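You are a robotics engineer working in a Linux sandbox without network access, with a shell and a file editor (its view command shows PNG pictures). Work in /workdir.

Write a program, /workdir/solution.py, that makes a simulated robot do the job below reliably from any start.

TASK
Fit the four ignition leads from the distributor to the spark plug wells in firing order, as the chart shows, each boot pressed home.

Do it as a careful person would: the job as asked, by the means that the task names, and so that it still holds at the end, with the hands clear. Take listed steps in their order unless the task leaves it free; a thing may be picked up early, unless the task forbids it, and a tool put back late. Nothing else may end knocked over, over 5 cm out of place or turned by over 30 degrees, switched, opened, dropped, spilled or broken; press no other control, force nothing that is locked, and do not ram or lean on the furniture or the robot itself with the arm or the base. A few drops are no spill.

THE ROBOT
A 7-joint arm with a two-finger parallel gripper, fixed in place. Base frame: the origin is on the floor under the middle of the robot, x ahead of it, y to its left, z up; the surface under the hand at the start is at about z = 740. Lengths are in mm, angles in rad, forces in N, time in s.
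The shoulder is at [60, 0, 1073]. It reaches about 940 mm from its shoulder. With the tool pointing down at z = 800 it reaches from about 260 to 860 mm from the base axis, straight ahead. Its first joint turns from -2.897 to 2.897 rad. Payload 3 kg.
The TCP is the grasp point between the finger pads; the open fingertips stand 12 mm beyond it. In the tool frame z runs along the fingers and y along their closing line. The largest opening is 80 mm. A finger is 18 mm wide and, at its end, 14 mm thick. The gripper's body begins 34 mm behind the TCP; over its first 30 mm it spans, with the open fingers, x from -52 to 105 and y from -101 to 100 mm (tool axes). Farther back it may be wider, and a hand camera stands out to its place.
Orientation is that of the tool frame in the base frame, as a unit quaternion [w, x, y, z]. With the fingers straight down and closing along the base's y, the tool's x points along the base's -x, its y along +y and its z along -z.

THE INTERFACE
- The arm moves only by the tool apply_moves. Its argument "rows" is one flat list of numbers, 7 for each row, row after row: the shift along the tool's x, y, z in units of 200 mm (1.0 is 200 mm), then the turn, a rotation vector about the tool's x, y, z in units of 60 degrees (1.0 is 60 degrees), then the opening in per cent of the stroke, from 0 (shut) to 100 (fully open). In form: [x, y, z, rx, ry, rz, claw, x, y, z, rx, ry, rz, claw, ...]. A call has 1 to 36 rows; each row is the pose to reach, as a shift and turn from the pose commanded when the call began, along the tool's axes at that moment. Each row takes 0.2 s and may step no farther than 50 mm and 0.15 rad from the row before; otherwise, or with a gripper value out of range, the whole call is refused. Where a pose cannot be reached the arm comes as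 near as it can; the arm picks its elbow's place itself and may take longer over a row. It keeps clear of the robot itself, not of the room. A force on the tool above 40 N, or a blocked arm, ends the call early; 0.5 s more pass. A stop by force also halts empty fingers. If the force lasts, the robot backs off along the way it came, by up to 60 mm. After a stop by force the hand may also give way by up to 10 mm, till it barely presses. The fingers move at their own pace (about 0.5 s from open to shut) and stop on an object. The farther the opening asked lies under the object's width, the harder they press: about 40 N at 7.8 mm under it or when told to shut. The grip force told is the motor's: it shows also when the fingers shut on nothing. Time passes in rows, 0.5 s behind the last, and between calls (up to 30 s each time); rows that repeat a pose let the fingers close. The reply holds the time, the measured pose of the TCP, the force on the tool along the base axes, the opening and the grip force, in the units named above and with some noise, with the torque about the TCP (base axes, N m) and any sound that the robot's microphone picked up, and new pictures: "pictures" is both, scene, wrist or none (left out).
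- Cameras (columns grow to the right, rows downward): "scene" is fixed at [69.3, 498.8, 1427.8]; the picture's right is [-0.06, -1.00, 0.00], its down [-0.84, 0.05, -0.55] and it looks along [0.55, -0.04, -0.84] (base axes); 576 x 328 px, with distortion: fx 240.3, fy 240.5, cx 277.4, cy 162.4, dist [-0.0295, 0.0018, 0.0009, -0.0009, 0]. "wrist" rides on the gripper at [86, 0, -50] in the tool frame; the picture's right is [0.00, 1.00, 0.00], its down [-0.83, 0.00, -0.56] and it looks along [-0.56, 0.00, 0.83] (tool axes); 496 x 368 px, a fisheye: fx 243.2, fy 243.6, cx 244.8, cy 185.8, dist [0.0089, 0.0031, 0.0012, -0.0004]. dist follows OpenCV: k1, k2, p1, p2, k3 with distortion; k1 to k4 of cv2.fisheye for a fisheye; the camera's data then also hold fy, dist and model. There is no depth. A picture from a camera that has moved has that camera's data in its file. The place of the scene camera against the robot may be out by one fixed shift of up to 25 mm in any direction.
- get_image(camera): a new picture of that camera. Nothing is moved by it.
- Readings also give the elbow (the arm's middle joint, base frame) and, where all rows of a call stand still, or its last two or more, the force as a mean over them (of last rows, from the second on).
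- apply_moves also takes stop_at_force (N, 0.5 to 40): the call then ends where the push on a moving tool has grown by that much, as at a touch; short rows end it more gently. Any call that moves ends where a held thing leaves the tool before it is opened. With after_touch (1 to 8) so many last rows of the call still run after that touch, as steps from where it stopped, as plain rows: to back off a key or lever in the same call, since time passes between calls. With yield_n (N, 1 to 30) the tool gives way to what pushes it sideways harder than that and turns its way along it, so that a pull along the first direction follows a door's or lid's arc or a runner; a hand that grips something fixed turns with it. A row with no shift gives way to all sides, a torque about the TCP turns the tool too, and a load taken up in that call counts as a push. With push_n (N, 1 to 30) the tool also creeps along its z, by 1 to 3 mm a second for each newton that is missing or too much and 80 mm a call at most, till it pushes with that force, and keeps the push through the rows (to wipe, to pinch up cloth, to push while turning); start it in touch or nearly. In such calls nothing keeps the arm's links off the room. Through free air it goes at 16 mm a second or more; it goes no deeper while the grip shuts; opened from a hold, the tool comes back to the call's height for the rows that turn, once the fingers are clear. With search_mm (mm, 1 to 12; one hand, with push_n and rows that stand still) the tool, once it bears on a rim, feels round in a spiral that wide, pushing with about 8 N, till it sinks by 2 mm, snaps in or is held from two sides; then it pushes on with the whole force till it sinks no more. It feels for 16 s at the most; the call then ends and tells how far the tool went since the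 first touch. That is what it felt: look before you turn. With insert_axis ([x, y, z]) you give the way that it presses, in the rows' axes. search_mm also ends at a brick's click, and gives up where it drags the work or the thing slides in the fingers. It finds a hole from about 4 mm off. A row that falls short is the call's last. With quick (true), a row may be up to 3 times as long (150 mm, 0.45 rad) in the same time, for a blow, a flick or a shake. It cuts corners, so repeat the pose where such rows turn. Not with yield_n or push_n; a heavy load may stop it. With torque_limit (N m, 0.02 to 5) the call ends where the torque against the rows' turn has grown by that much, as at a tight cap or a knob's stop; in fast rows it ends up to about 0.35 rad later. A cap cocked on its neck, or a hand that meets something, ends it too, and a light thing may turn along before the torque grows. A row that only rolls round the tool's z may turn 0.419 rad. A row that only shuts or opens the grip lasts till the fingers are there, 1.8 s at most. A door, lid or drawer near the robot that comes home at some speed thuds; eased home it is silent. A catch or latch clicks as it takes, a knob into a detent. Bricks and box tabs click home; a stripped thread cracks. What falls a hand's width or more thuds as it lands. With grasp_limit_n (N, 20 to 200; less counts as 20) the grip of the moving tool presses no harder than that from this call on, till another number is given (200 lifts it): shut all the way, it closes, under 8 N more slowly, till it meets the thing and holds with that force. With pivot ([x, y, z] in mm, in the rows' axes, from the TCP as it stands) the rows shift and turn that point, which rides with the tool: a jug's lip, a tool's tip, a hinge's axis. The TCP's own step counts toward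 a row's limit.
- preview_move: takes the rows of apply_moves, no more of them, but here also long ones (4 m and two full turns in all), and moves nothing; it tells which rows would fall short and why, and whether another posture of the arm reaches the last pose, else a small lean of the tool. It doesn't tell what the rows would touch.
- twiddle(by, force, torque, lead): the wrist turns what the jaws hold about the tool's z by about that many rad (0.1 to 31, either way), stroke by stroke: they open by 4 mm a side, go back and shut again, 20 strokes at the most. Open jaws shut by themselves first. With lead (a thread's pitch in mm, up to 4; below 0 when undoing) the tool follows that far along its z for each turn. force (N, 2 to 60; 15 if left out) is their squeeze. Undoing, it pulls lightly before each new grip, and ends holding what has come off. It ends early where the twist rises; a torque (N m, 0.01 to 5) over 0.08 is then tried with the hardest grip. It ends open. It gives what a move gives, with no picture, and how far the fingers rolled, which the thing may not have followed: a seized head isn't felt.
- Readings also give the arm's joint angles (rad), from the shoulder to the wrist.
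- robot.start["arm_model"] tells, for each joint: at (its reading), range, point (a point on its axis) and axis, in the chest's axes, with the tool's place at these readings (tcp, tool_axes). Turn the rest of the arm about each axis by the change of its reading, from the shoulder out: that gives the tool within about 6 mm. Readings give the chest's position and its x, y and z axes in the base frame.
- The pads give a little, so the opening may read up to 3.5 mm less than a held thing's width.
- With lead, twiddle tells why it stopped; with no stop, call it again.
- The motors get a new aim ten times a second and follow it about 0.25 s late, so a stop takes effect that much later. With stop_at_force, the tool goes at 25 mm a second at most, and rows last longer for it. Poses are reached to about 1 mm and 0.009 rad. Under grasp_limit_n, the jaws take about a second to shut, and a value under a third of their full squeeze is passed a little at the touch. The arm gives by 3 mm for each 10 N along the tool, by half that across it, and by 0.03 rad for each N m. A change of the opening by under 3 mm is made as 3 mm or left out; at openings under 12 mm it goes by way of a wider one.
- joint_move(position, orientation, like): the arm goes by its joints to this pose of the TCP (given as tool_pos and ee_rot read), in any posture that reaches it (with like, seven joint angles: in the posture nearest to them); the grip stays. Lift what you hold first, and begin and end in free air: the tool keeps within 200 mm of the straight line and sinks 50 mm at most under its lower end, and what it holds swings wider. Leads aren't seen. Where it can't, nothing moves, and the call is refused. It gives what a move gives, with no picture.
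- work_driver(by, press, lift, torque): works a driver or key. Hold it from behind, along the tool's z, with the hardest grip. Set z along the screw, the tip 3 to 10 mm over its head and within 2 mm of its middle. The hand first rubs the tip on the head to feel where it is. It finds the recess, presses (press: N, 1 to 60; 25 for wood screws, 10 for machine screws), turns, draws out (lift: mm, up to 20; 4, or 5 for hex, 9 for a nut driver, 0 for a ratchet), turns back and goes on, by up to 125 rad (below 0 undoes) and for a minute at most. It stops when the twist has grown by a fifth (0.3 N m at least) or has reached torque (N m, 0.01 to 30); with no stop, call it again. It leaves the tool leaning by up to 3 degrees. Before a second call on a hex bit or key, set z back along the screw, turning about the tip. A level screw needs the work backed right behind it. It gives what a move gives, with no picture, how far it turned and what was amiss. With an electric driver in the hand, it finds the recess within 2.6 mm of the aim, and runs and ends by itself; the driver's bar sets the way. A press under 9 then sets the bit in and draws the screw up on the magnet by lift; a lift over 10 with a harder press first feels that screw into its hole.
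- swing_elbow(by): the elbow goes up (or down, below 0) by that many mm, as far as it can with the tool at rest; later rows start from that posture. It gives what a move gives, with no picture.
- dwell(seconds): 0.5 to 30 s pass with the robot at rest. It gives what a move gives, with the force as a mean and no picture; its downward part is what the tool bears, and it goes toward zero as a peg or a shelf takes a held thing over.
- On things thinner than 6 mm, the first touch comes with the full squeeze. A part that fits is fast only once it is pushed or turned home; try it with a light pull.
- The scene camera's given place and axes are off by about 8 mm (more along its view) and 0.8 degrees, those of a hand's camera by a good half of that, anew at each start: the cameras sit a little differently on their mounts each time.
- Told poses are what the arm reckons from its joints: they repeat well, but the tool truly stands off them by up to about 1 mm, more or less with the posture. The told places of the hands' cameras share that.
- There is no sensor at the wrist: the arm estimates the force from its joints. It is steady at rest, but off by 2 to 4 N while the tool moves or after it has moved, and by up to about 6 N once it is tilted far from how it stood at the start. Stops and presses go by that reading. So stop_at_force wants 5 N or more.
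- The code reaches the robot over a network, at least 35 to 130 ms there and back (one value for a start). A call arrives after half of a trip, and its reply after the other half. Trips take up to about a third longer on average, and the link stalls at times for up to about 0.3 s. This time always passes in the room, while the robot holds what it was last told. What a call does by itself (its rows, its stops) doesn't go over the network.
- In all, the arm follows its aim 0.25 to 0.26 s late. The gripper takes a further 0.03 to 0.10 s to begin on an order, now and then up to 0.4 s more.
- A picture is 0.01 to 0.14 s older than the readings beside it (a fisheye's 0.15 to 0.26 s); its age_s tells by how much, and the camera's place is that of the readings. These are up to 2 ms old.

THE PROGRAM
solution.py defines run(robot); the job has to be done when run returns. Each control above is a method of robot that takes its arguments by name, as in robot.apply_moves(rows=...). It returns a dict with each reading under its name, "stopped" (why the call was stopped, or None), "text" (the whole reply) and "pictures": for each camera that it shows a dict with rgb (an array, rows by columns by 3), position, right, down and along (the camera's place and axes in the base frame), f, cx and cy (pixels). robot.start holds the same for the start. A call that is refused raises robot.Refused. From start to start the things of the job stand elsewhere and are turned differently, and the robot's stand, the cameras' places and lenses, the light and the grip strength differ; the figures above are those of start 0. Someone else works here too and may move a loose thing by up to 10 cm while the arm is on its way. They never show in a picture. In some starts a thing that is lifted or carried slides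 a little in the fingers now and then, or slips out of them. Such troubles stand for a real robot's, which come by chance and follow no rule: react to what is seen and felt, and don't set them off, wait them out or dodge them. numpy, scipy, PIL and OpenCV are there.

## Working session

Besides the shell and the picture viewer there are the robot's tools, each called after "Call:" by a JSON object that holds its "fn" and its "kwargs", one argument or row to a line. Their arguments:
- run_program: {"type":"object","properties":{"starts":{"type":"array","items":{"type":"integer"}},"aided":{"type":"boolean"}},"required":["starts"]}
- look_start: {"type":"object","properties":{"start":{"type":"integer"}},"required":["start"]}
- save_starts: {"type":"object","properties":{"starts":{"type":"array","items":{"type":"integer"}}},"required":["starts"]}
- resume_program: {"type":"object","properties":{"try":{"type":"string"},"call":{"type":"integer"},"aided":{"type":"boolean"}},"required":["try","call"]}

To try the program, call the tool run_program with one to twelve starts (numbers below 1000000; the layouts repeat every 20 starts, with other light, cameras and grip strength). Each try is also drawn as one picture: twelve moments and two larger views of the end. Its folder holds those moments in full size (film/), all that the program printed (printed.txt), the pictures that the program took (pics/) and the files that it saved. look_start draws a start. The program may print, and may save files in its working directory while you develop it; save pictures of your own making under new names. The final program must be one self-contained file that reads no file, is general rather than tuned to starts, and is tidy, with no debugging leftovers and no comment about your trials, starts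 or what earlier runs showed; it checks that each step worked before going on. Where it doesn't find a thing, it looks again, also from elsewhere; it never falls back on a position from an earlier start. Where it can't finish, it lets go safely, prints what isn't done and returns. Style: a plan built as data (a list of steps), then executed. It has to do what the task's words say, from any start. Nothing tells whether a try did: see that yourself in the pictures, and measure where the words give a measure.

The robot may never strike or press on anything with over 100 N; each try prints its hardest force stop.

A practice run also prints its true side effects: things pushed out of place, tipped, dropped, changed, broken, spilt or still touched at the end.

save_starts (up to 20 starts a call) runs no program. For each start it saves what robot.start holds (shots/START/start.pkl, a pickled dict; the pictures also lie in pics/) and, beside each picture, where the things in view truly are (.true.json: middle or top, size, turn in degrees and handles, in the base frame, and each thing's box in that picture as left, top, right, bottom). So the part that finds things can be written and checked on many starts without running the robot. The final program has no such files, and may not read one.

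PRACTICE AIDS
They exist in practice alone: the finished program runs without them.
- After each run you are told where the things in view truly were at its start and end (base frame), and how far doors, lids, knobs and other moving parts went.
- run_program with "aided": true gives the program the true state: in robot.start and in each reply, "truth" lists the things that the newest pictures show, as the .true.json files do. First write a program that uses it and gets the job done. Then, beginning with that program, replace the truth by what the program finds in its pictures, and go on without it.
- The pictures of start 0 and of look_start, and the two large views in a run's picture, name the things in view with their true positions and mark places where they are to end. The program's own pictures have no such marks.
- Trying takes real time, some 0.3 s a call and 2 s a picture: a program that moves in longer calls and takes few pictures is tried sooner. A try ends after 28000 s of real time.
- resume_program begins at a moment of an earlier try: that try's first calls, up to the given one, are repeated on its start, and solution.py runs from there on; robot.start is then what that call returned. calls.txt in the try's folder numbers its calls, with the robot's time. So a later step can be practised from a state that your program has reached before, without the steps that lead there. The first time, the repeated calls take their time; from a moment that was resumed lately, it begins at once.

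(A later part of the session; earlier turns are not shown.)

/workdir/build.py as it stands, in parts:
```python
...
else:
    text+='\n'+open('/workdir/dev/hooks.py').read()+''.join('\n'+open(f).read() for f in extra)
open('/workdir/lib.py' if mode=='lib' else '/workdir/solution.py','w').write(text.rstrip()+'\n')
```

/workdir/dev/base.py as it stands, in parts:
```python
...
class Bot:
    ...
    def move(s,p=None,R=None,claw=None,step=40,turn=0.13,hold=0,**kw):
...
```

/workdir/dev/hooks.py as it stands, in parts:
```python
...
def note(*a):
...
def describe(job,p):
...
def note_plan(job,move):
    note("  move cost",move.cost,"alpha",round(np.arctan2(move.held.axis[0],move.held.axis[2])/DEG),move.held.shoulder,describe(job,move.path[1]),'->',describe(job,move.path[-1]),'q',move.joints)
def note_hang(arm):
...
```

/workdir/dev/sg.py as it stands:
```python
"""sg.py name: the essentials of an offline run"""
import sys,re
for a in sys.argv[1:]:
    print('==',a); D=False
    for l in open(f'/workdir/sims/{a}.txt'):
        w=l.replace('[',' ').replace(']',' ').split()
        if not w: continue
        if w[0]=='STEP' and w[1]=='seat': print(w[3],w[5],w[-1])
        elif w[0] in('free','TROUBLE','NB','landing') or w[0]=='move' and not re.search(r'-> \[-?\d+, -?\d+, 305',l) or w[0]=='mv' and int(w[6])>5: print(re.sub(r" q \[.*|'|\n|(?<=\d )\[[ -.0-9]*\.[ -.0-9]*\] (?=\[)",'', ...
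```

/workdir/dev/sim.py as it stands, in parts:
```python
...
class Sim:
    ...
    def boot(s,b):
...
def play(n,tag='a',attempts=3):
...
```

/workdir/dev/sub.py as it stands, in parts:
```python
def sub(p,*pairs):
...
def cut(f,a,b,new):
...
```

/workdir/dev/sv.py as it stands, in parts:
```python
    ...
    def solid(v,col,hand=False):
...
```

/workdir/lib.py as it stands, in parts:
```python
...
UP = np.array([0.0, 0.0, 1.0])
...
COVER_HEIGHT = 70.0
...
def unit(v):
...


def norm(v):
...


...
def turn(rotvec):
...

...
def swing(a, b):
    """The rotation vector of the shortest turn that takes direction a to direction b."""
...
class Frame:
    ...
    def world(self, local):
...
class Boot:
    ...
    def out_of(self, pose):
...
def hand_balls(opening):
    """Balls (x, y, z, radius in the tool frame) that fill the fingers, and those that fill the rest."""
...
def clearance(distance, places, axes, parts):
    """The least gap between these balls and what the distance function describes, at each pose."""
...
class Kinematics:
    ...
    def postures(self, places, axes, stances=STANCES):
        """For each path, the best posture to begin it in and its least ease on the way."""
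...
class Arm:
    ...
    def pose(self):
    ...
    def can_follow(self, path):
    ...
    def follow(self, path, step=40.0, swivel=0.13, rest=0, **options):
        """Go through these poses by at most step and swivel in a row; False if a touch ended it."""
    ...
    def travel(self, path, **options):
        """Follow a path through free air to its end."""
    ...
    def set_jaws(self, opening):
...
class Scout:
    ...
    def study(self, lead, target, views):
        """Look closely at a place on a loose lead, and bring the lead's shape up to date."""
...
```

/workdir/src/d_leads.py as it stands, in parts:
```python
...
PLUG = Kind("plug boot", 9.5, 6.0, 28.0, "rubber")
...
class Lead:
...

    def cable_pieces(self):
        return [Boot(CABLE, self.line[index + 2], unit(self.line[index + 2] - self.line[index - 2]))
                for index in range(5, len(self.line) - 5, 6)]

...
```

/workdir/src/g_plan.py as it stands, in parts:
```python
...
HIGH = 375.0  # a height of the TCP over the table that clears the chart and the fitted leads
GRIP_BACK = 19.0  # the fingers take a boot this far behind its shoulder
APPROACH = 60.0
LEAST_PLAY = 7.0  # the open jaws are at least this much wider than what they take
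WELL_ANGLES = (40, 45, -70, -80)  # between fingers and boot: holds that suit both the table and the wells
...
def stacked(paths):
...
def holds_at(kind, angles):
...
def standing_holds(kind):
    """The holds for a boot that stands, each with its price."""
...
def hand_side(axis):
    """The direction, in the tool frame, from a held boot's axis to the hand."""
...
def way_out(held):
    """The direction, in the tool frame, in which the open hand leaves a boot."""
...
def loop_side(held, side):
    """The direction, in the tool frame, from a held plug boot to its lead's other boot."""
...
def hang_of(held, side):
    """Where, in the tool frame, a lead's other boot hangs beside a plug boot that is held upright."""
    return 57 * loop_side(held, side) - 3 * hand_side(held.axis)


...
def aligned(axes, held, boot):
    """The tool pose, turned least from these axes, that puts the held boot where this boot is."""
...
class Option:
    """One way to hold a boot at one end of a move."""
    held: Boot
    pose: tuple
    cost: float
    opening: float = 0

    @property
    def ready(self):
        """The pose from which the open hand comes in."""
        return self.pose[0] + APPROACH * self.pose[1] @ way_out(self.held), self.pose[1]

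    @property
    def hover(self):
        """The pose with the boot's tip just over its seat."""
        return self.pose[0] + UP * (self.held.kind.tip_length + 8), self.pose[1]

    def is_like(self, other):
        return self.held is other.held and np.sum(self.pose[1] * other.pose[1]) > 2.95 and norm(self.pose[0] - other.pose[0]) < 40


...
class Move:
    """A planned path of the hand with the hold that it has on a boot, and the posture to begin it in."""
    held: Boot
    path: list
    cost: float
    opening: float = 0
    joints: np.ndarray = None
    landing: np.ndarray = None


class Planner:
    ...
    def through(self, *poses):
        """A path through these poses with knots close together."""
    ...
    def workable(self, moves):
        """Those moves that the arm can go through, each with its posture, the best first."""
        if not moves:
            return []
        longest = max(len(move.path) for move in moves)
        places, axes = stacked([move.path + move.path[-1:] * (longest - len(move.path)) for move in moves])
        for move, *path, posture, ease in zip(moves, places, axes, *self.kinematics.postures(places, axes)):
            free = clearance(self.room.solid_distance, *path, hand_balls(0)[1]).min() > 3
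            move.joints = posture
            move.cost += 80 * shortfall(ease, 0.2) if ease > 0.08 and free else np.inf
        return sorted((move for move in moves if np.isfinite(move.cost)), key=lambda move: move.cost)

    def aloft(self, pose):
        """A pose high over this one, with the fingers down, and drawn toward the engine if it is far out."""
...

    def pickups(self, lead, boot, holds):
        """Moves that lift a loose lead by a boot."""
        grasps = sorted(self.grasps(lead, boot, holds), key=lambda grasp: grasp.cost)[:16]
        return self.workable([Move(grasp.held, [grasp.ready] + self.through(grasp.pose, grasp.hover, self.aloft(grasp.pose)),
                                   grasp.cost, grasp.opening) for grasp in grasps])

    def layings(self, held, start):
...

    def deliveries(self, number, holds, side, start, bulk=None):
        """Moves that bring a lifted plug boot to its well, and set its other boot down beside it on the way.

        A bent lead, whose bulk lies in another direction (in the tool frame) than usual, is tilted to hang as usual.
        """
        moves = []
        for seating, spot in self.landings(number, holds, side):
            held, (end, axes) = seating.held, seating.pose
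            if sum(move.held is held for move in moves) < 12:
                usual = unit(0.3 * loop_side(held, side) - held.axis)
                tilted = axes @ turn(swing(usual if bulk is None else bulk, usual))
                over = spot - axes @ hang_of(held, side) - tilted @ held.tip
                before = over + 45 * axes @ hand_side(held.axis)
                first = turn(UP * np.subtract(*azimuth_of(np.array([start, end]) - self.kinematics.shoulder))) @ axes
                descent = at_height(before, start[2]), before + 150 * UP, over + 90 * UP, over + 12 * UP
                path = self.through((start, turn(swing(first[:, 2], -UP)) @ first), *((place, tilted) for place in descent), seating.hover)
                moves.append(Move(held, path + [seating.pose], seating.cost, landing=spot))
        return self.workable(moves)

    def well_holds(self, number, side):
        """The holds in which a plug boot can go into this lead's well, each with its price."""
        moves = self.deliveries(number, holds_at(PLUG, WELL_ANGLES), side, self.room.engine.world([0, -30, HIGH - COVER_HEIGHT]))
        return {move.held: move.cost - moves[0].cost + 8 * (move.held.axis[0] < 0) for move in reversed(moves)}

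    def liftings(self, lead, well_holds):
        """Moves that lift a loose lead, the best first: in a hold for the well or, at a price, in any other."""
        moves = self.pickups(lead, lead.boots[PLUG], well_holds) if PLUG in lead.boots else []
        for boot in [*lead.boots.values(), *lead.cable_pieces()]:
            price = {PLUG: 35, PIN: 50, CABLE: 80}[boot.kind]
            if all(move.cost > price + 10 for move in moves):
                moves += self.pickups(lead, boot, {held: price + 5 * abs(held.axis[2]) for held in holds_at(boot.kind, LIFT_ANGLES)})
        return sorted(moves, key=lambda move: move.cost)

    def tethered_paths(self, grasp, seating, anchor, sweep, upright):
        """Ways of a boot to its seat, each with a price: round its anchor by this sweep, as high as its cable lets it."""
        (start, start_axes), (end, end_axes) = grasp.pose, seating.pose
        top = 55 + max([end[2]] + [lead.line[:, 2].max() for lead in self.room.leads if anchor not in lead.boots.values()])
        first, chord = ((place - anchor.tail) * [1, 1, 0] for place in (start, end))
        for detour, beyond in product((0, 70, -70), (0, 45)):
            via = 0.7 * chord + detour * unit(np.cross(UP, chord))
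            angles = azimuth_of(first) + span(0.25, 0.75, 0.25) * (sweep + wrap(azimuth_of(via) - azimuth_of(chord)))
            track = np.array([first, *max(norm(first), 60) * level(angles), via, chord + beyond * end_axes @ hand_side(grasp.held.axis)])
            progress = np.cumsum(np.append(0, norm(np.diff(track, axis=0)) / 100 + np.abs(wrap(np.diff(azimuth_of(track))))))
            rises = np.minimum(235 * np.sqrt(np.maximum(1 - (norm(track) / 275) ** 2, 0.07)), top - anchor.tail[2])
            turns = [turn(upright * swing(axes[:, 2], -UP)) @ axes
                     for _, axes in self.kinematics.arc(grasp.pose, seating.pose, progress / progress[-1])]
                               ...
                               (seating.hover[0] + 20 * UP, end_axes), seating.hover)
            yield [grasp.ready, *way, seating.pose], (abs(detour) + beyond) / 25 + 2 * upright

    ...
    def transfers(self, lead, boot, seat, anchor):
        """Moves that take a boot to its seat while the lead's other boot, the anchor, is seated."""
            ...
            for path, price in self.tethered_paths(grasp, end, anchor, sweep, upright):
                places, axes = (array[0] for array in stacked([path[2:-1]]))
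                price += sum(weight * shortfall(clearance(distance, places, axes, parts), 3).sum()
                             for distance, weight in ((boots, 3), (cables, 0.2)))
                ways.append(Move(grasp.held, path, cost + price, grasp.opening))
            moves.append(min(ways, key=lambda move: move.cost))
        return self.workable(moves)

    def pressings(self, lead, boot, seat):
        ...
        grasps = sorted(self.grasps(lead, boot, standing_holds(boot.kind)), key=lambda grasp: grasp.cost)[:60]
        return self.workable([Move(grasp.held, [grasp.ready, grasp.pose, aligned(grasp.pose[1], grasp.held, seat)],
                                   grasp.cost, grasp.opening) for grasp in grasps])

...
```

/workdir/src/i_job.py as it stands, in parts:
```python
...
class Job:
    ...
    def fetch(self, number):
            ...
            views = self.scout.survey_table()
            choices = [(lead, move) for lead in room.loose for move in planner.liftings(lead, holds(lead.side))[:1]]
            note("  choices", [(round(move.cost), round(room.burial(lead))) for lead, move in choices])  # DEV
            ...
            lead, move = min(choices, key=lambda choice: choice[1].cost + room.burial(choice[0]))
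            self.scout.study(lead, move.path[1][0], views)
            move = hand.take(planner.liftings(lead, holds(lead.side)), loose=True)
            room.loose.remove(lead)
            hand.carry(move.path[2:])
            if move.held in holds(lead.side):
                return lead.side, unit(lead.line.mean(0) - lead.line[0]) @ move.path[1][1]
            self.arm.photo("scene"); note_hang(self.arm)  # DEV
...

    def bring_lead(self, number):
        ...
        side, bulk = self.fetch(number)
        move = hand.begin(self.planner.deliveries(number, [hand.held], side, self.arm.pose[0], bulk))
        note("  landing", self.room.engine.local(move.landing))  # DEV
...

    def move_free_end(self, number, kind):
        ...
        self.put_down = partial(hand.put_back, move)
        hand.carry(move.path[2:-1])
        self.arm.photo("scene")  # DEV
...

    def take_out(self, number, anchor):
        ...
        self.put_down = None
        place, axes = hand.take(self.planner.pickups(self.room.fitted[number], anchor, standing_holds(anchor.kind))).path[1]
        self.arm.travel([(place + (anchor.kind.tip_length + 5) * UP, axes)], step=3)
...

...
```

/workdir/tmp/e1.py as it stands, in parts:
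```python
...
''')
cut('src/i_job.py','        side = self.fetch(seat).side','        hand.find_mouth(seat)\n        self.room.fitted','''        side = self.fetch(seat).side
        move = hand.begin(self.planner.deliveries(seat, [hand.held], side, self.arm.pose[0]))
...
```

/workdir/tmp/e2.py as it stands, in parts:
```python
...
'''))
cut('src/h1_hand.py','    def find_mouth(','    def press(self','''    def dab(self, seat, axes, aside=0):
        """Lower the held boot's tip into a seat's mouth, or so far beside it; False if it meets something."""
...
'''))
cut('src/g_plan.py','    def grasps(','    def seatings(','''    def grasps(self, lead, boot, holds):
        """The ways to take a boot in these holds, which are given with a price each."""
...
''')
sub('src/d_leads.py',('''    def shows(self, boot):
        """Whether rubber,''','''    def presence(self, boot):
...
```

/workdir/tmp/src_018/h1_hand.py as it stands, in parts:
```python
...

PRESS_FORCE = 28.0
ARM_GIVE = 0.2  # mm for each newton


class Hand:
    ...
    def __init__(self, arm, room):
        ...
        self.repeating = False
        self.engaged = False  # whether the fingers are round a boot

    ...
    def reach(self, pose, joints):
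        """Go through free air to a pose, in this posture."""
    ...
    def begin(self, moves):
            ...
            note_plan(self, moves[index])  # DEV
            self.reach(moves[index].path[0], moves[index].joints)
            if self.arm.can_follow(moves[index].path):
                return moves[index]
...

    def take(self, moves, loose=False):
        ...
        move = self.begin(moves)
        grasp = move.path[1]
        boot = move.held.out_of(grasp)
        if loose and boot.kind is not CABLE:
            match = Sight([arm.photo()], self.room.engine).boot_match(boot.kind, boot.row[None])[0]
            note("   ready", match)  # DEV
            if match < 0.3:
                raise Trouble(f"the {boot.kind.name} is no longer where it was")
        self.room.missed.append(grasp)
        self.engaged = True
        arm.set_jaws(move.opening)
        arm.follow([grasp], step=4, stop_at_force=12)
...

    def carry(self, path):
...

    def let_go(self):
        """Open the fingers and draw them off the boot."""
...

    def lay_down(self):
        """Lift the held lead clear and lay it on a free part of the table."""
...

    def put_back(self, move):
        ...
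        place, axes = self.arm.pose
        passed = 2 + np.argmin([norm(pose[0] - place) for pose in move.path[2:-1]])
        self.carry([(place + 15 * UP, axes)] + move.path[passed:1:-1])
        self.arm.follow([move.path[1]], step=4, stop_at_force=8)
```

```bash
cd /workdir/dev; tail -n 2 ../tmp/c.out; python sg.py b6 b9 b12 b13 | cut -c1-150
```

```text
16 OK |1P c39a90 c8a90 c12a-70 c15a-70 |1D c7a50 |2P c4a40 c14a40 |2D c42a50 |3P c25a-70 c19a-70 |3D c15a50 |4P c39a90 c7a90 c8a40 c78a40 |4D c25a40 (102s)
17 OK |1P c4a45 c3a45 |1D c5a50 F13@69 F9@70 F17@81 |2P c4a45 c12a45 |2D c16a50 F17@170 |3P c39a90 c6a90 c4a40 c5a40 |3D c13a50 |4P c39a90 c4a90 c6a45 c17a45 |4D c47a60 F12@410 F9@411 (106s)
== b6
first plug 0.00
  move cost 9.08 alpha 40 [-277, -68, 305] h-167 t[0, -3] -> [44, 7, 19] h158 t[0, -40]
  landing [-12.  16.   0.]
first distributor 46.70
  free [ 1. 29. -0.] [ 0.    0.25 -0.97]
  move cost 2.20 alpha 50 [0, 21, 33] h-126 t[-14, -42] -> [-22, 99, 45] h-128 t[0, -50]
   mv 68.40 [-0. 21. 33.] peak 8 w 13.30 
second plug 77.90
  move cost 5.52 alpha 45 [-349, 5, 305] h-156 t[0, -2] -> [126, 7, 19] h157 t[0, -45]
  landing [76. 16.  0.]
second distributor 136.70
  free [90. 27.  0.] [ 0.09  0.28 -0.95]
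  move cost 9.06 alpha 50 [88, 19, 33] h146 t[6, -34] -> [-18, 139, 45] h128 t[0, -50]
   mv 156.60 [89. 19. 34.] peak 12 (fL, P2) (fL, c2_0) w 25.10 touch
   mv 157.40 [89. 19. 34.] peak 9 w 13.80 
third plug 175.90
  move cost 5.27 alpha 45 [281, 56, 305] h-18 t[0, -3] -> [-120, -7, 19] h22 t[0, -45]
  landing [-72.  16.   0.]
third distributor 229.40
  free [-79.  -0.  -1.] [ 0.16 -0.29 -0.95]
  move cost 17.55 alpha 50 [-84, 8, 32] h22 t[3, -31] -> [21, 99, 45] h135 t[0, -50]
fourth plug 279.20
  move cost 3.44 alpha 90 [309, -59, 273] h-30 t[0, 0] -> [309, -59, -52] h-30 t[0, 0]
  move cost 10.26 alpha 45 [285, -49, 305] h-30 t[1, -3] -> [-40, -7, 19] h7 t[0, -45]
  landing [ 8. 12.  0.]
fourth distributor 386.00
  free [ 6. -3.  0.] [ 0.13 -0.14 -0.98]
  move cost 10.64 alpha 50 [2, 0, 34] h10 t[7, -41] -> [22, 138, 45] h90 t[0, -50]
   mv 415.20 [ 2. -0. 34.] peak 6 (fR, P0) (fR, c0_1) w 26.10 
== b9
first plug 0.00
  move cost 9.11 alpha 40 [-370, -74, 305] h-157 t[0, -2] -> [44, 7, 19] h157 t[0, -40]
  landing [-12.  16.   0.]
first distributor 52.40
  free [-6. 12.  1.] [-0.11  0.   -0.99]
  move cost 2.56 alpha 50 [-4, 14, 35] h-133 t[5, -45] -> [-21, 99, 45] h-135 t[0, -50]
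second plug 81.60
  move cost 5.51 alpha 45 [374, -41, 305] h129 t[0, -4] -> [126, 7, 19] h157 t[0, -45]
  landing [76. 16.  0.]
second distributor 128.10
  free [85. 16. -0.] [-0.07  0.08 -0.99]
  move cost 6.83 alpha 50 [88, 15, 34] h160 t[6, -47] -> [-19, 139, 45] h135 t[0, -50]
   mv 148.10 [88. 15. 34.] peak 12 (fL, P1) w 23.70 
   mv 149.00 [88. 15. 34.] peak 7 w 13.20 
third plug 167.40
  move cost 24.87 alpha -80 [-206, -115, 305] h178 t[4, 8] -> [-125, -7, 19] h165 t[0, 80]
  landing [-72.  -8.   0.]
third distributor 211.20
  free [-88.  -4.  -0.] [-0.05 -0.02 -1.  ]
  move cost 22.00 alpha 50 [-85, -6, 34] h21 t[-4, -50] -> [21, 99, 45] h135 t[0, -50]
fourth plug 259.40
  move cost 4.50 alpha 90 [309, -8, 273] h-28 t[0, 0] -> [309, -8, -52] h-28 t[0, 0]
  move cost 10.84 alpha 45 [284, -2, 305] h-31 t[1, -3] -> [-40, -7, 19] h7 t[0, -45]
  landing [ 8. 12.  0.]
fourth distributor 367.50
  free [ 2. -5.  0.] [ 0.1   0.07 -0.99]
  move cost 16.53 alpha 40 [-1, -10, 34] h2 t[6, -44] -> [22, 138, 45] h97 t[0, -40]
== b12
first plug 0.00
  move cost 12.53 alpha 45 [363, -79, 305] h-32 t[0, -3] -> [41, -7, 19] h0 t[0, -45]
  landing [92.  0.  0.]
first distributor 48.50
  free [88.  2.  0.] [ 0.13 -0.03 -0.99]
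  move cost 11.98 alpha 50 [91, 5, 34] h111 t[-5, -44] -> [-13, 101, 45] h113 t[0, -50]
second plug 85.80
  move cost 24.03 alpha -70 [-286, -69, 305] h-22 t[0, 4] -> [129, 4, 19] h-60 t[0, 70]
  landing [76. 20.  0.]
second distributor 140.70
  free [89. 25. -0.] [-0.2  -0.1  -0.97]
  move cost 60.28 alpha 50 [91, 24, 35] h-53 t[-3, -37] -> [-27, 137, 45] h-82 t[0, -50]
   mv 166.70 [ 89.  25. 160.] peak 47 (fL, c2_9) w 11.70 the force passed its limit at 47 N
  TROUBLE the arm was stopped: the force passed its limit at 47 N
   mv 166.90 [ 87.  26. 162.] peak 42 (fL, c2_9) (fR, c2_8) (fR, c2_9) w 11.70 the force passed its limit at 42 N
   mv 168.10 [ 87.  26. 162.] peak 9 w 24.20 
second distributor 170.40
  free [91. 27.  1.] [-0.21 -0.11 -0.97]
  move cost 36.75 alpha 40 [105, 34, 32] h113 t[-1, -54] -> [-27, 138, 45] h-90 t[0, -40]
   mv 191.90 [107.  35.  32.] peak 12 (fL, P1) w 22.80 touch
   mv 192.70 [107.  35.  32.] peak 9 w 13.80 
third plug 218.80
  move cost 6.23 alpha -70 [174, 33, 305] h145 t[0, 5] -> [-124, -7, 19] h172 t[0, 70]
  landing [-72.  -4.   0.]
third distributor 265.40
  free [-78. -15.   1.] [ 0.1  -0.22 -0.97]
  move cost 31.30 alpha 40 [-81, -15, 35] h8 t[4, -26] -> [27, 98, 45] h90 t[0, -40]
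   mv 302.90 [28. 98. 46.] peak 27 (fR, c1_14) w 16.10 
   mv 304.20 [28. 98. 46.] peak 17 (fR, c1_14) (fR, c1_15) w 23.90 
   mv 306.50 [96. 98. 77.] peak 7 (fR, c1_14) w 24.60 
fourth plug 306.50
   mv 307.70 [193.  53.  35.] peak 47 (fL, c1_3) (fL, c1_4) (fL, c1_5) (fL, c1_6) w 26.80 the force passed its limit at 44 N
  TROUBLE the arm was stopped: the force passed its limit at 44 N
fourth plug 307.70
   mv 308.20 [196.  53.  35.] peak 42 (fL, c1_3) (fL, c1_4) (fL, c1_5) (fL, c1_6) w 28.40 the force passed its limit at 42 N
  TROUBLE the arm was stopped: the force passed its limit at 42 N
fourth plug 308.20
   mv 308.80 [199.  54.  36.] peak 42 (fL, c1_3) (fL, c1_4) (fL, c1_5) (fL, c1_6) w 36.10 the force passed its limit at 42 N
  TROUBLE the arm was stopped: the force passed its limit at 42 N
== b13
first plug 0.00
  move cost 10.05 alpha 40 [302, -52, 305] h123 t[0, -3] -> [44, 7, 19] h156 t[0, -40]
  landing [-8. 16.  0.]
first distributor 42.50
  free [-8. 21. -0.] [-0.17  0.13 -0.98]
  move cost 2.28 alpha 50 [-4, 18, 34] h-136 t[2, -38] -> [-21, 99, 45] h-136 t[0, -50]
second plug 77.50
  move cost 5.36 alpha 45 [-311, -33, 305] h-161 t[0, -3] -> [126, 7, 19] h156 t[0, -45]
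  landing [76. 16.  0.]
second distributor 136.90
  free [86. 21. -0.] [ 0.01  0.14 -0.99]
  move cost 2.73 alpha 50 [87, 18, 34] h150 t[4, -43] -> [-19, 140, 45] h141 t[0, -50]
   mv 158.90 [87. 18. 34.] peak 10 (fL, P0) (fL, c0_0) w 26.40 
   mv 159.70 [87. 18. 34.] peak 6 w 13.50 
third plug 178.30
  move cost 3.29 alpha 45 [234, 50, 305] h-27 t[0, -3] -> [-121, -7, 19] h14 t[0, -45]
  landing [-72.  12.   0.]
third distributor 231.50
  free [-113.   62.  -57.] [-0.45  0.09 -0.89]
  move cost 20.43 alpha 50 [-244, -146, 280] h77 t[0, 3] -> [-244, -146, -58] h77 t[0, 40]
  TROUBLE the boot is not home yet
third distributor 301.50
  move cost 23.31 alpha -140 [-284, 3, 280] h-134 t[0, 4] -> [-314, 13, -52] h-134 t[0, 50]
  move cost 7.64 alpha 45 [-229, -135, 305] h46 t[0, -5] -> [-120, -6, 19] h29 t[0, -45]
  landing [-76.  20.   0.]
  TROUBLE the boot is not home yet
third distributor 399.50
  free [-78.  10.   1.] [ 0.14 -0.24 -0.96]
  move cost 25.84 alpha 50 [-81, 11, 35] h15 t[5, -35] -> [23, 105, 45] h156 t[0, -50]
fourth plug 450.10
  move cost 13.09 alpha -70 [-271, 6, 305] h-156 t[0, 6] -> [-40, -7, 19] h-174 t[0, 70]
  landing [ 8. 12.  0.]
fourth distributor 498.10
  free [-0. -2.  0.] [ 0.05 -0.18 -0.98]
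  move cost 11.86 alpha 50 [-1, -3, 35] h7 t[2, -39] -> [27, 138, 45] h88 t[0, -50]
```

```bash
cd /workdir/dev; python sv.py b12 158 167; cp ../tmp/v.png ../tmp/v1.png; python sv.py b12 299 308
```

```text
(no output)
```

View /workdir/tmp/v1.png

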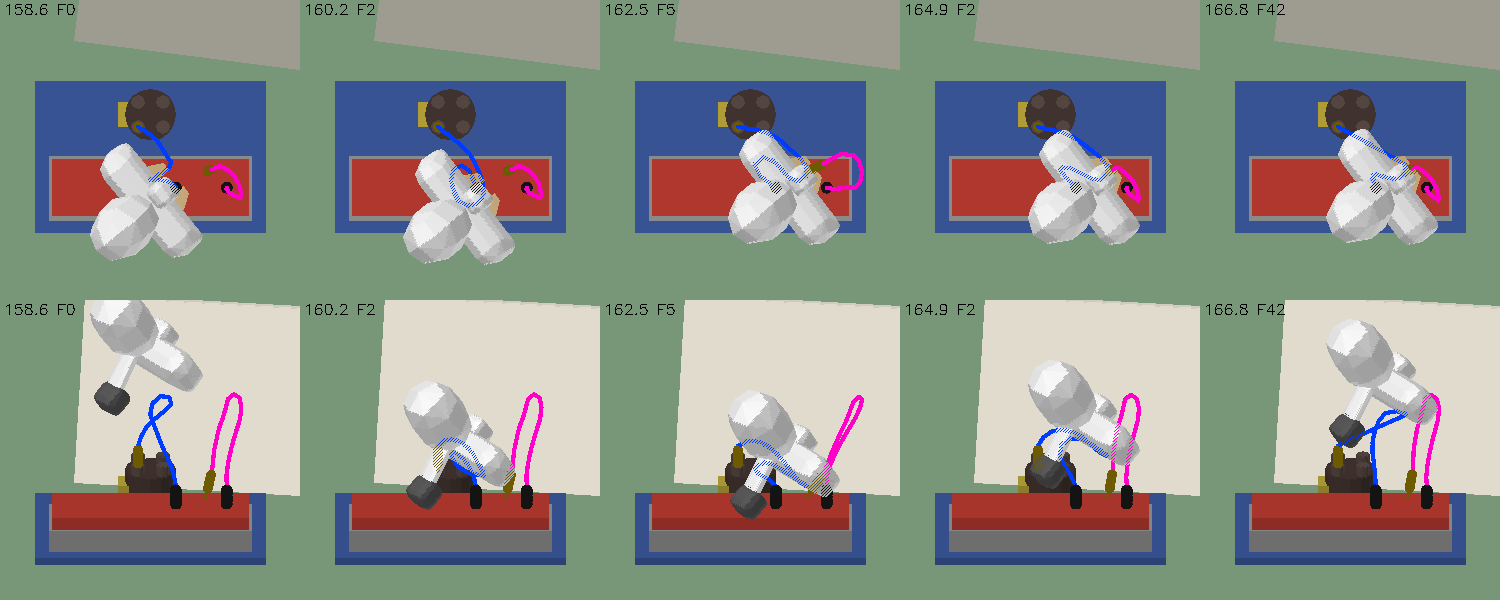

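View /workdir/tmp/v.png

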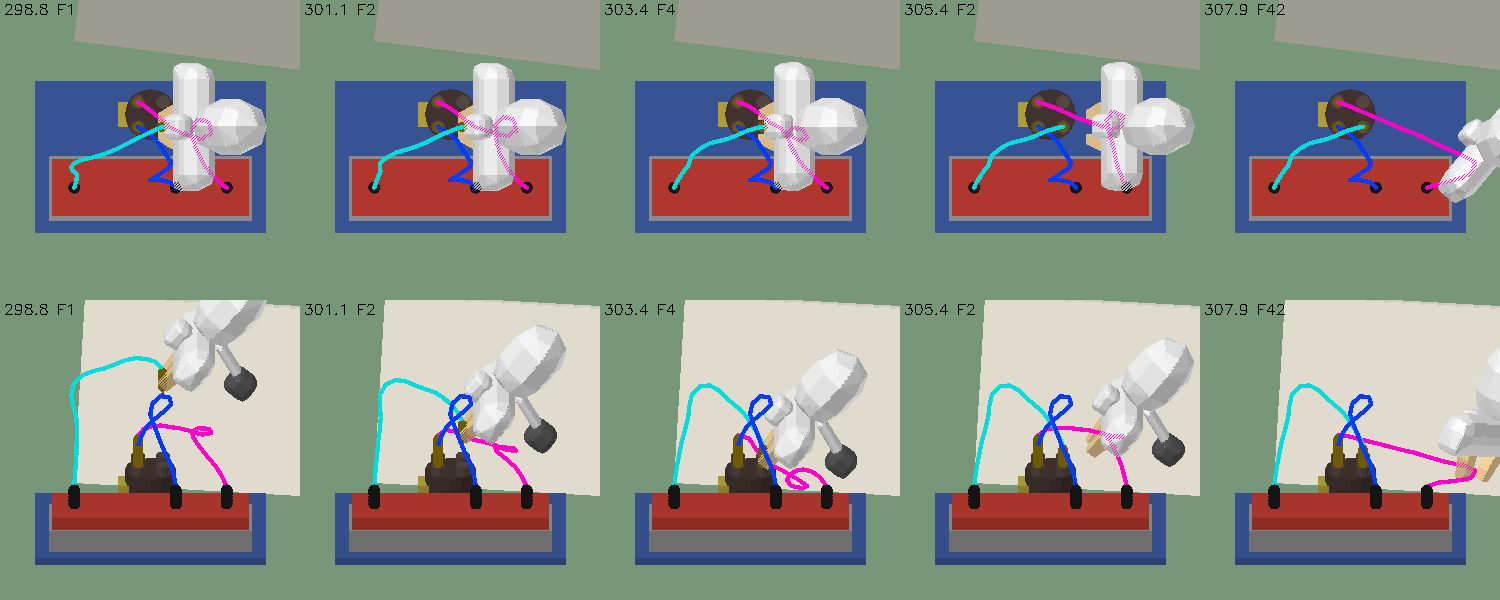

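```bash
cd /workdir && python - <<'E'
import sys; sys.path.insert(0,'dev')
from sub import *
sub('src/g_plan.py',
("APPROACH = 60.0\n","APPROACH = 60.0  # how far the open hand comes in on the table\nSHORT_APPROACH = 32.0  # and among the arched cables\n"),
("57 * loop_side(held, side)","47 * loop_side(held, side)"),
('''    @property
    def ready(self):
        """The pose from which the open hand comes in."""
        return self.pose[0] + APPROACH * self.pose[1] @ way_out(self.held), self.pose[1]
''','''    def drawn_back(self, distance):
        """The pose with the open hand so far off the boot."""
        return self.pose[0] + distance * self.pose[1] @ way_out(self.held), self.pose[1]
'''),
('''    """A planned path of the hand with the hold that it has on a boot, and the posture to begin it in."""
    held: Boot
    path: list
    cost: float
    opening: float = 0
    joints: np.ndarray = None
    landing: np.ndarray = None
''','''    """A planned path of the hand with a boot, the open hand's way in to its start, and the posture to begin in."""
    held: Boot
    path: list
    cost: float
    way_in: list = field(default_factory=list)
    opening: float = 0
    joints: np.ndarray = None
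    landing: np.ndarray = None

    @property
    def poses(self):
        return self.way_in + self.path
'''),
('''        longest = max(len(move.path) for move in moves)
        places, axes = stacked([move.path + move.path[-1:] * (longest - len(move.path)) for move in moves])
''','''        longest = max(len(move.poses) for move in moves)
        places, axes = stacked([move.poses + move.path[-1:] * (longest - len(move.poses)) for move in moves])
'''),
('''    def pickups(self, lead, boot, holds):
        """Moves that lift a loose lead by a boot."""
        grasps = sorted(self.grasps(lead, boot, holds), key=lambda grasp: grasp.cost)[:16]
        return self.workable([Move(grasp.held, [grasp.ready] + self.through(grasp.pose, grasp.hover, self.aloft(grasp.pose)),
                                   grasp.cost, grasp.opening) for grasp in grasps])
''','''    def way_down(self, grasp, drop):
        """The open hand's way to a boot. Among the cables it comes from above, lest the fingers thread a loop."""
        if grasp.pose[0][2] < self.room.table + 30:
            return [grasp.drawn_back(APPROACH)]
        place, axes = grasp.drawn_back(SHORT_APPROACH)
        return self.through(self.aloft((place, axes)), (place + drop * UP, axes), (place, axes))

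    def pickups(self, lead, boot, holds):
        """Moves that lift a lead by a boot."""
        grasps = sorted(self.grasps(lead, boot, holds), key=lambda grasp: grasp.cost)[:16]
        return self.workable([Move(grasp.held, self.through(grasp.pose, grasp.hover, self.aloft(grasp.pose)), grasp.cost,
                                   self.way_down(grasp, 30), grasp.opening) for grasp in grasps])
'''),
("yield [grasp.ready, *way, seating.pose],","yield way + [seating.pose],"),
("stacked([path[2:-1]])","stacked([path[1:-1]])"),
("ways.append(Move(grasp.held, path, cost + price, grasp.opening))\n            moves.append(min(ways, key=lambda move: move.cost))",
 "ways.append((path, cost + price))\n            moves.append(Move(grasp.held, *min(ways, key=lambda way: way[1]), self.way_down(grasp, 40 if upright else 130), grasp.opening))"),
('''Move(grasp.held, [grasp.ready, grasp.pose, aligned(grasp.pose[1], grasp.held, seat)],
                                   grasp.cost, grasp.opening) for grasp in grasps])''','''Move(grasp.held, [grasp.pose, aligned(grasp.pose[1], grasp.held, seat)], grasp.cost,
                                   self.way_down(grasp, 60), grasp.opening) for grasp in grasps])'''),
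)
sub('src/h1_hand.py',
("self.reach(moves[index].path[0], moves[index].joints)\n            if self.arm.can_follow(moves[index].path):","self.reach(moves[index].poses[0], moves[index].joints)\n            if self.arm.can_follow(moves[index].poses):"),
("grasp = move.path[1]","grasp = move.path[0]"),
('''        boot = move.held.out_of(grasp)
        if loose''','''        boot = move.held.out_of(grasp)
        self.held, self.engaged = move.held, True
        if len(move.way_in) > 1:
            arm.travel(move.way_in[:-1], step=20, swivel=0.1)
            arm.follow(move.way_in[-1:], step=5, rest=1, stop_at_force=12)
        if loose'''),
("        self.engaged = True\n        arm.set_jaws(move.opening)","        arm.set_jaws(move.opening)"),
('''        passed = 2 + np.argmin([norm(pose[0] - place) for pose in move.path[2:-1]])
        self.carry([(place + 15 * UP, axes)] + move.path[passed:1:-1])
        self.arm.follow([move.path[1]], step=4, stop_at_force=8)''','''        passed = 1 + np.argmin([norm(pose[0] - place) for pose in move.path[1:-1]])
        self.carry([(place + 15 * UP, axes)] + move.path[passed:0:-1])
        self.arm.follow(move.path[:1], step=4, stop_at_force=8)'''),
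("whether the fingers are round a boot","whether the fingers are down at a boot"))
cut('src/h1_hand.py',"    def let_go(self):","    def lay_down(self):",'''    def is_open(self, path):
        """Whether the arm can follow this path without the hand's body meeting anything solid."""
        places, axes = (array[0] for array in stacked([path]))
        return clearance(self.room.solid_distance, places, axes, hand_balls(0)[1]).min() > 2 and self.arm.can_follow(path)

    def ways_up(self, shift):
        """Ways out of the cables for the open hand that begin with this shift, the steepest first."""
        planner, (place, axes) = self.planner, self.arm.pose
        for share, rise in ((1, 130), (1, 50), (1, 0), (0.6, 0), (0, 0)):
            start = place + share * shift
            yield planner.through((start, axes), (start + rise * UP, axes), planner.aloft((start, axes)))
        inward = unit(self.arm.kinematics.shoulder - place)
        for length, way in product((150, 60), unit([UP - axes[:, 2], UP, inward - axes[:, 2], UP + inward])):
            yield [(place + length * way, axes)]

    def let_go(self):
        """Open the fingers and rise clear of the cables. If one holds the hand, go back and try beside."""
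        arm = self.arm
        arm.set_jaws(max(arm.opening, 2 * self.held.kind.radius + 8))
        place, axes = arm.pose
        start = place + SHORT_APPROACH * axes @ way_out(self.held)
        for aside in np.array([(0, 0, 0), (0, 0, -70), (0, 70, -40), (0, -70, -40), (-90, 0, 0)]) @ axes.T:
            path = next(filter(self.is_open, self.ways_up(start + aside - arm.pose[0])), None)
            if not path or arm.follow(path, step=10, swivel=0.1, stop_at_force=SNAG_FORCE):
                break
            note("  NB snag", arm.force)  # DEV
            passed = np.argmin([norm(pose[0] - arm.pose[0]) for pose in path])
            arm.follow(path[:passed][:1:-1] + [(start + 25 * UP, axes)], step=10, swivel=0.1, stop_at_force=25)
        self.engaged = False

''')
sub('src/h1_hand.py',("PRESS_FORCE = 28.0\n","PRESS_FORCE = 28.0\nSNAG_FORCE = 10.0\n"))
sub('src/i_job.py',
("study(lead, move.path[1][0]","study(lead, move.path[0][0]"),
("hand.carry(move.path[2:])","hand.carry(move.path[1:])"),
("@ move.path[1][1]","@ move.path[0][1]"),
("hand.carry(move.path[2:-1])","hand.carry(move.path[1:-1])"),
("standing_holds(anchor.kind))).path[1]","standing_holds(anchor.kind))).path[0]"))
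sub('dev/hooks.py',("describe(job,move.path[1])","describe(job,move.path[0])"))
E
python build.py lib; cd dev; cat > t28.py <<'E'
import sim
from sim import *
orig=lib.Planner.workable
def w(self,moves):
    r=orig(self,moves)
    if not r and moves:
        K=self.kinematics
        for m in moves[:4]:
            pl,ax=stacked([[p] for p in m.poses]); print(round(m.cost) if np.isfinite(m.cost) else 'inf',lib.describe(self,m.path[-1]),K.postures(pl,ax)[1].round(2).tolist(),clearance(self.room.solid_distance,pl[:,0],ax[:,0],hand_balls(0)[1]).min())
    return r
lib.Planner.workable=w
print(play(7,'t',1))
E
python t28.py
```

```text
inf [39, -7, 19] h165 t[0, 70] [0.5, 0.5, 0.5, 0.5, 0.5, 0.5, 0.5, 0.5, 0.46, 0.41, 0.36, 0.31, 0.27, 0.22, 0.27, 0.27, 0.23, 0.22, 0.24, 0.2, 0.24, 0.22, 0.18, 0.16, 0.17, 0.17, 0.17, 0.16, 0.14, 0.12, 0.01, -1.0, -1.0, -1.0, 0.07, 0.18, 0.17] 0.6469752840208898
inf [38, -7, 19] h158 t[0, 70] [0.5, 0.5, 0.5, 0.5, 0.5, 0.5, 0.5, 0.48, 0.42, 0.37, 0.32, 0.33, 0.29, 0.26, 0.25, 0.22, 0.24, 0.23, 0.2, 0.24, 0.21, 0.11, 0.1, 0.06, -0.21, -1.0, -1.0, -1.0, -1.0, -1.0, -1.0, -1.0, -1.0, 0.13, 0.28, 0.31, 0.34] 9.930251456733501
inf [45, -6, 19] h-150 t[0, 70] [0.37, 0.38, 0.39, 0.4, 0.41, 0.42, 0.43, 0.44, 0.45, 0.46, 0.47, 0.48, 0.49, 0.49, 0.5, 0.5, 0.48, 0.45, 0.4, 0.35, 0.3, 0.29, 0.29, 0.32, 0.41, 0.45, 0.48, 0.5, 0.5, 0.5, 0.5, 0.5, 0.48, 0.44, 0.4, 0.36, 0.32, 0.35] -15.40936591160221
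inf [37, -6, 19] h150 t[0, 70] [0.5, 0.5, 0.5, 0.5, 0.5, 0.5, 0.5, 0.44, 0.38, 0.32, 0.32, 0.27, 0.29, 0.26, 0.21, 0.23, 0.23, 0.22, 0.17, 0.12, 0.12, 0.11, 0.05, -1.0, -1.0, -1.0, -1.0, -1.0, -1.0, -1.0, 0.01, 0.18, 0.34, 0.34, 0.34, 0.38] 5.680289911381131
7 FAIL |1P c39a90 c10a90 c30a-70 !arm has no way to do it c5a-70 (10s)
```

```bash
cd /workdir && tail -n 2 tmp/c.out && python - <<'E'
import sys; sys.path.insert(0,'dev')
from sub import *
cut('src/d_leads.py',"    def cable_pieces(self):","    def cable_pieces(self):",'''    def bulk(self, up=UP):
        """Where the cable lies from the plug boot: along its axis, across it, and toward a hand that comes from up."""
        axis = self.boots[PLUG].axis
        sideways = unit(np.cross(axis, up))
        return np.array([axis, sideways, np.cross(sideways, axis)]) @ unit(self.line.mean(0) - self.line[0])

''')
sub('src/g_plan.py',
("def deliveries(self, number, holds, side, start, bulk=None):","def deliveries(self, number, holds, side, bulk, start):"),
("in another direction (in the tool frame) than usual","in another direction than usual"),
("tilted = axes @ turn(swing(usual if bulk is None else bulk, usual))","toward_hand = hand_side(held.axis)\n                tilted = axes @ turn(swing(bulk @ [held.axis, np.cross(held.axis, toward_hand), toward_hand], usual))"),
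("before = over + 45 * axes @ hand_side(held.axis)","before = over + 45 * axes @ toward_hand"),
('''    def well_holds(self, number, side):
        """The holds in which a plug boot can go into this lead's well, each with its price."""
        moves = self.deliveries(number, holds_at(PLUG, WELL_ANGLES), side, self.room.engine.world([0, -30, HIGH - COVER_HEIGHT]))
        return {move.held: move.cost - moves[0].cost + 8 * (move.held.axis[0] < 0) for move in reversed(moves)}
''','''    def well_holds(self, number, lead):
        """The holds in which a loose lead's plug boot can go into this well, each with its price."""
        start = self.room.engine.world([0, -30, HIGH - COVER_HEIGHT])
        moves = self.deliveries(number, holds_at(PLUG, WELL_ANGLES), lead.side, lead.bulk(), start) if PLUG in lead.boots else []
        return {move.held: move.cost - moves[0].cost + 8 * (move.held.axis[0] < 0) for move in reversed(moves)}
'''),
("moves = self.pickups(lead, lead.boots[PLUG], well_holds) if PLUG in lead.boots else []","moves = self.pickups(lead, lead.boots[PLUG], well_holds) if well_holds else []"))
s=open('src/i_job.py').read().replace("holds(lead.side)","holds(lead)"); open('src/i_job.py','w').write(s)
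sub('src/i_job.py',("unit(lead.line.mean(0) - lead.line[0]) @ move.path[0][1]","lead.bulk(move.path[0][1] @ hand_side(move.held.axis))"),
("side, self.arm.pose[0], bulk))","side, bulk, self.arm.pose[0]))"))
E
python build.py lib; cd dev; timeout 575 python sim.py b 0 3 7 12 11 4 13 6
```

```text
18 OK |1P c4a40 c16a40 |1D c5a50 |2P c19a-70 c20a-70 |2D c52a40 F7@171 |3P c45a55 c8a55 c5a40 c10a40 |3D c19a40 F43@292 !arm was stopped: force pas |3D F13@293 |4P c47a-140 c16a-140 c4a45 c9a45 |4D c22a60 F13@422 !something is in fingers' w F29@423 F26@425 |4D c80a50 F12@451 F9@452 (121s)
19 OK |1P c39a90 c14a90 c4a40 c15a40 |1D c7a50 |2P c39a90 c13a90 c17a-70 c38a-70 |2D c33a40 F8@267 |3P c39a90 c7a90 c4a45 c5a45 |3D c17a50 F11@379 F6@380 |4P c39a90 c16a90 c4a45 c9a45 |4D c14a50 F13@513 F10@514 (113s)
3 OK |1P c4a45 c12a45 |1D c5a50 |2P c25a-70 c23a-70 |2D c11a50 |3P c39a90 c11a90 c4a40 c4a40 F42@292 !arm was stopped: force pas F13@299 c18a40 |3P c7a40 c3a40 F51@369 !arm was stopped: force pas c29a40 |3P c7a45 c6a45 |3D c37a40 |4P c39a90 c5a90 c12a45 c79a45 |4D c52a-60 (136s)
0 FAIL |1P c40a110 c9a110 c7a40 c9a40 |1D c2a50 |2P c4a45 c6a45 |2D c8a50 |3P c4a40 c3a40 |3D c18a50 |4P c8a40 c124a40 F14@409 F9@410 F9@411 F10@418 |4D c142a-75 F16@443 F15@445 F10@447 c14a-75 !boot is not home yet |4D c88a70 c11a70 F10@518 F8@519 c18a-70 c139a-70 F49@582 !arm was stopped: force pas c14a-70 |4D c42a-125 c2a-125 c39a-90 c7a-90 c39a-90 c8a-90 !no lead comes to lie well (161s)
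12 FAIL |1P c4a45 c12a45 |1D c12a50 |2P c18a-70 c24a-70 |2D c40a40 F12@175 F8@177 F8@178 !fingers did not close on d F8@179 F8@186 |2D c1a50 c13a50 F14@230 F49@230 F7@238 !boot is not home yet |2D c18a-70 c24a-70 !boot is not home yet (48s)
7 OK |1P c39a90 c10a90 c7a40 c9a40 |1D c6a50 |2P c13a-70 c23a-70 |2D c11a50 |3P c12a-70 c5a-70 |3D c51a50 F6@375 F8@376 |4P c39a90 c7a90 c5a45 c85a45 |4D c53a40 F12@540 (107s)
11 OK |1P c4a45 c12a45 |1D c12a50 |2P c47a-140 c27a-140 c4a40 c13a40 |2D c29a50 F12@229 !something is in fingers' w F13@230 F9@237 |2D c76a40 |3P c48a90 c9a90 c4a45 c3a45 |3D c45a60 |4P c49a-90 c21a-90 c12a-70 c14a-70 |4D c12a50 (128s)
4 OK |1P c7a45 c12a45 |1D c11a50 |2P c18a-70 c28a-70 |2D c27a40 |3P c12a-70 c6a-70 |3D c44a50 |4P c40a110 c7a110 c4a45 c25a45 |4D c28a40 (102s)
13 OK |1P c6a40 c10a40 |1D c3a50 |2P c4a45 c5a45 |2D c3a50 |3P c4a45 c3a45 |3D c18a50 |4P c47a-140 c15a-140 c4a45 c13a45 |4D c18a50 (97s)
6 OK |1P c7a40 c9a40 |1D c2a50 |2P c6a45 c6a45 |2D c9a50 |3P c15a-70 c6a-70 |3D c18a50 |4P c39a90 c3a90 c4a45 c10a45 |4D c20a40 (97s)
```

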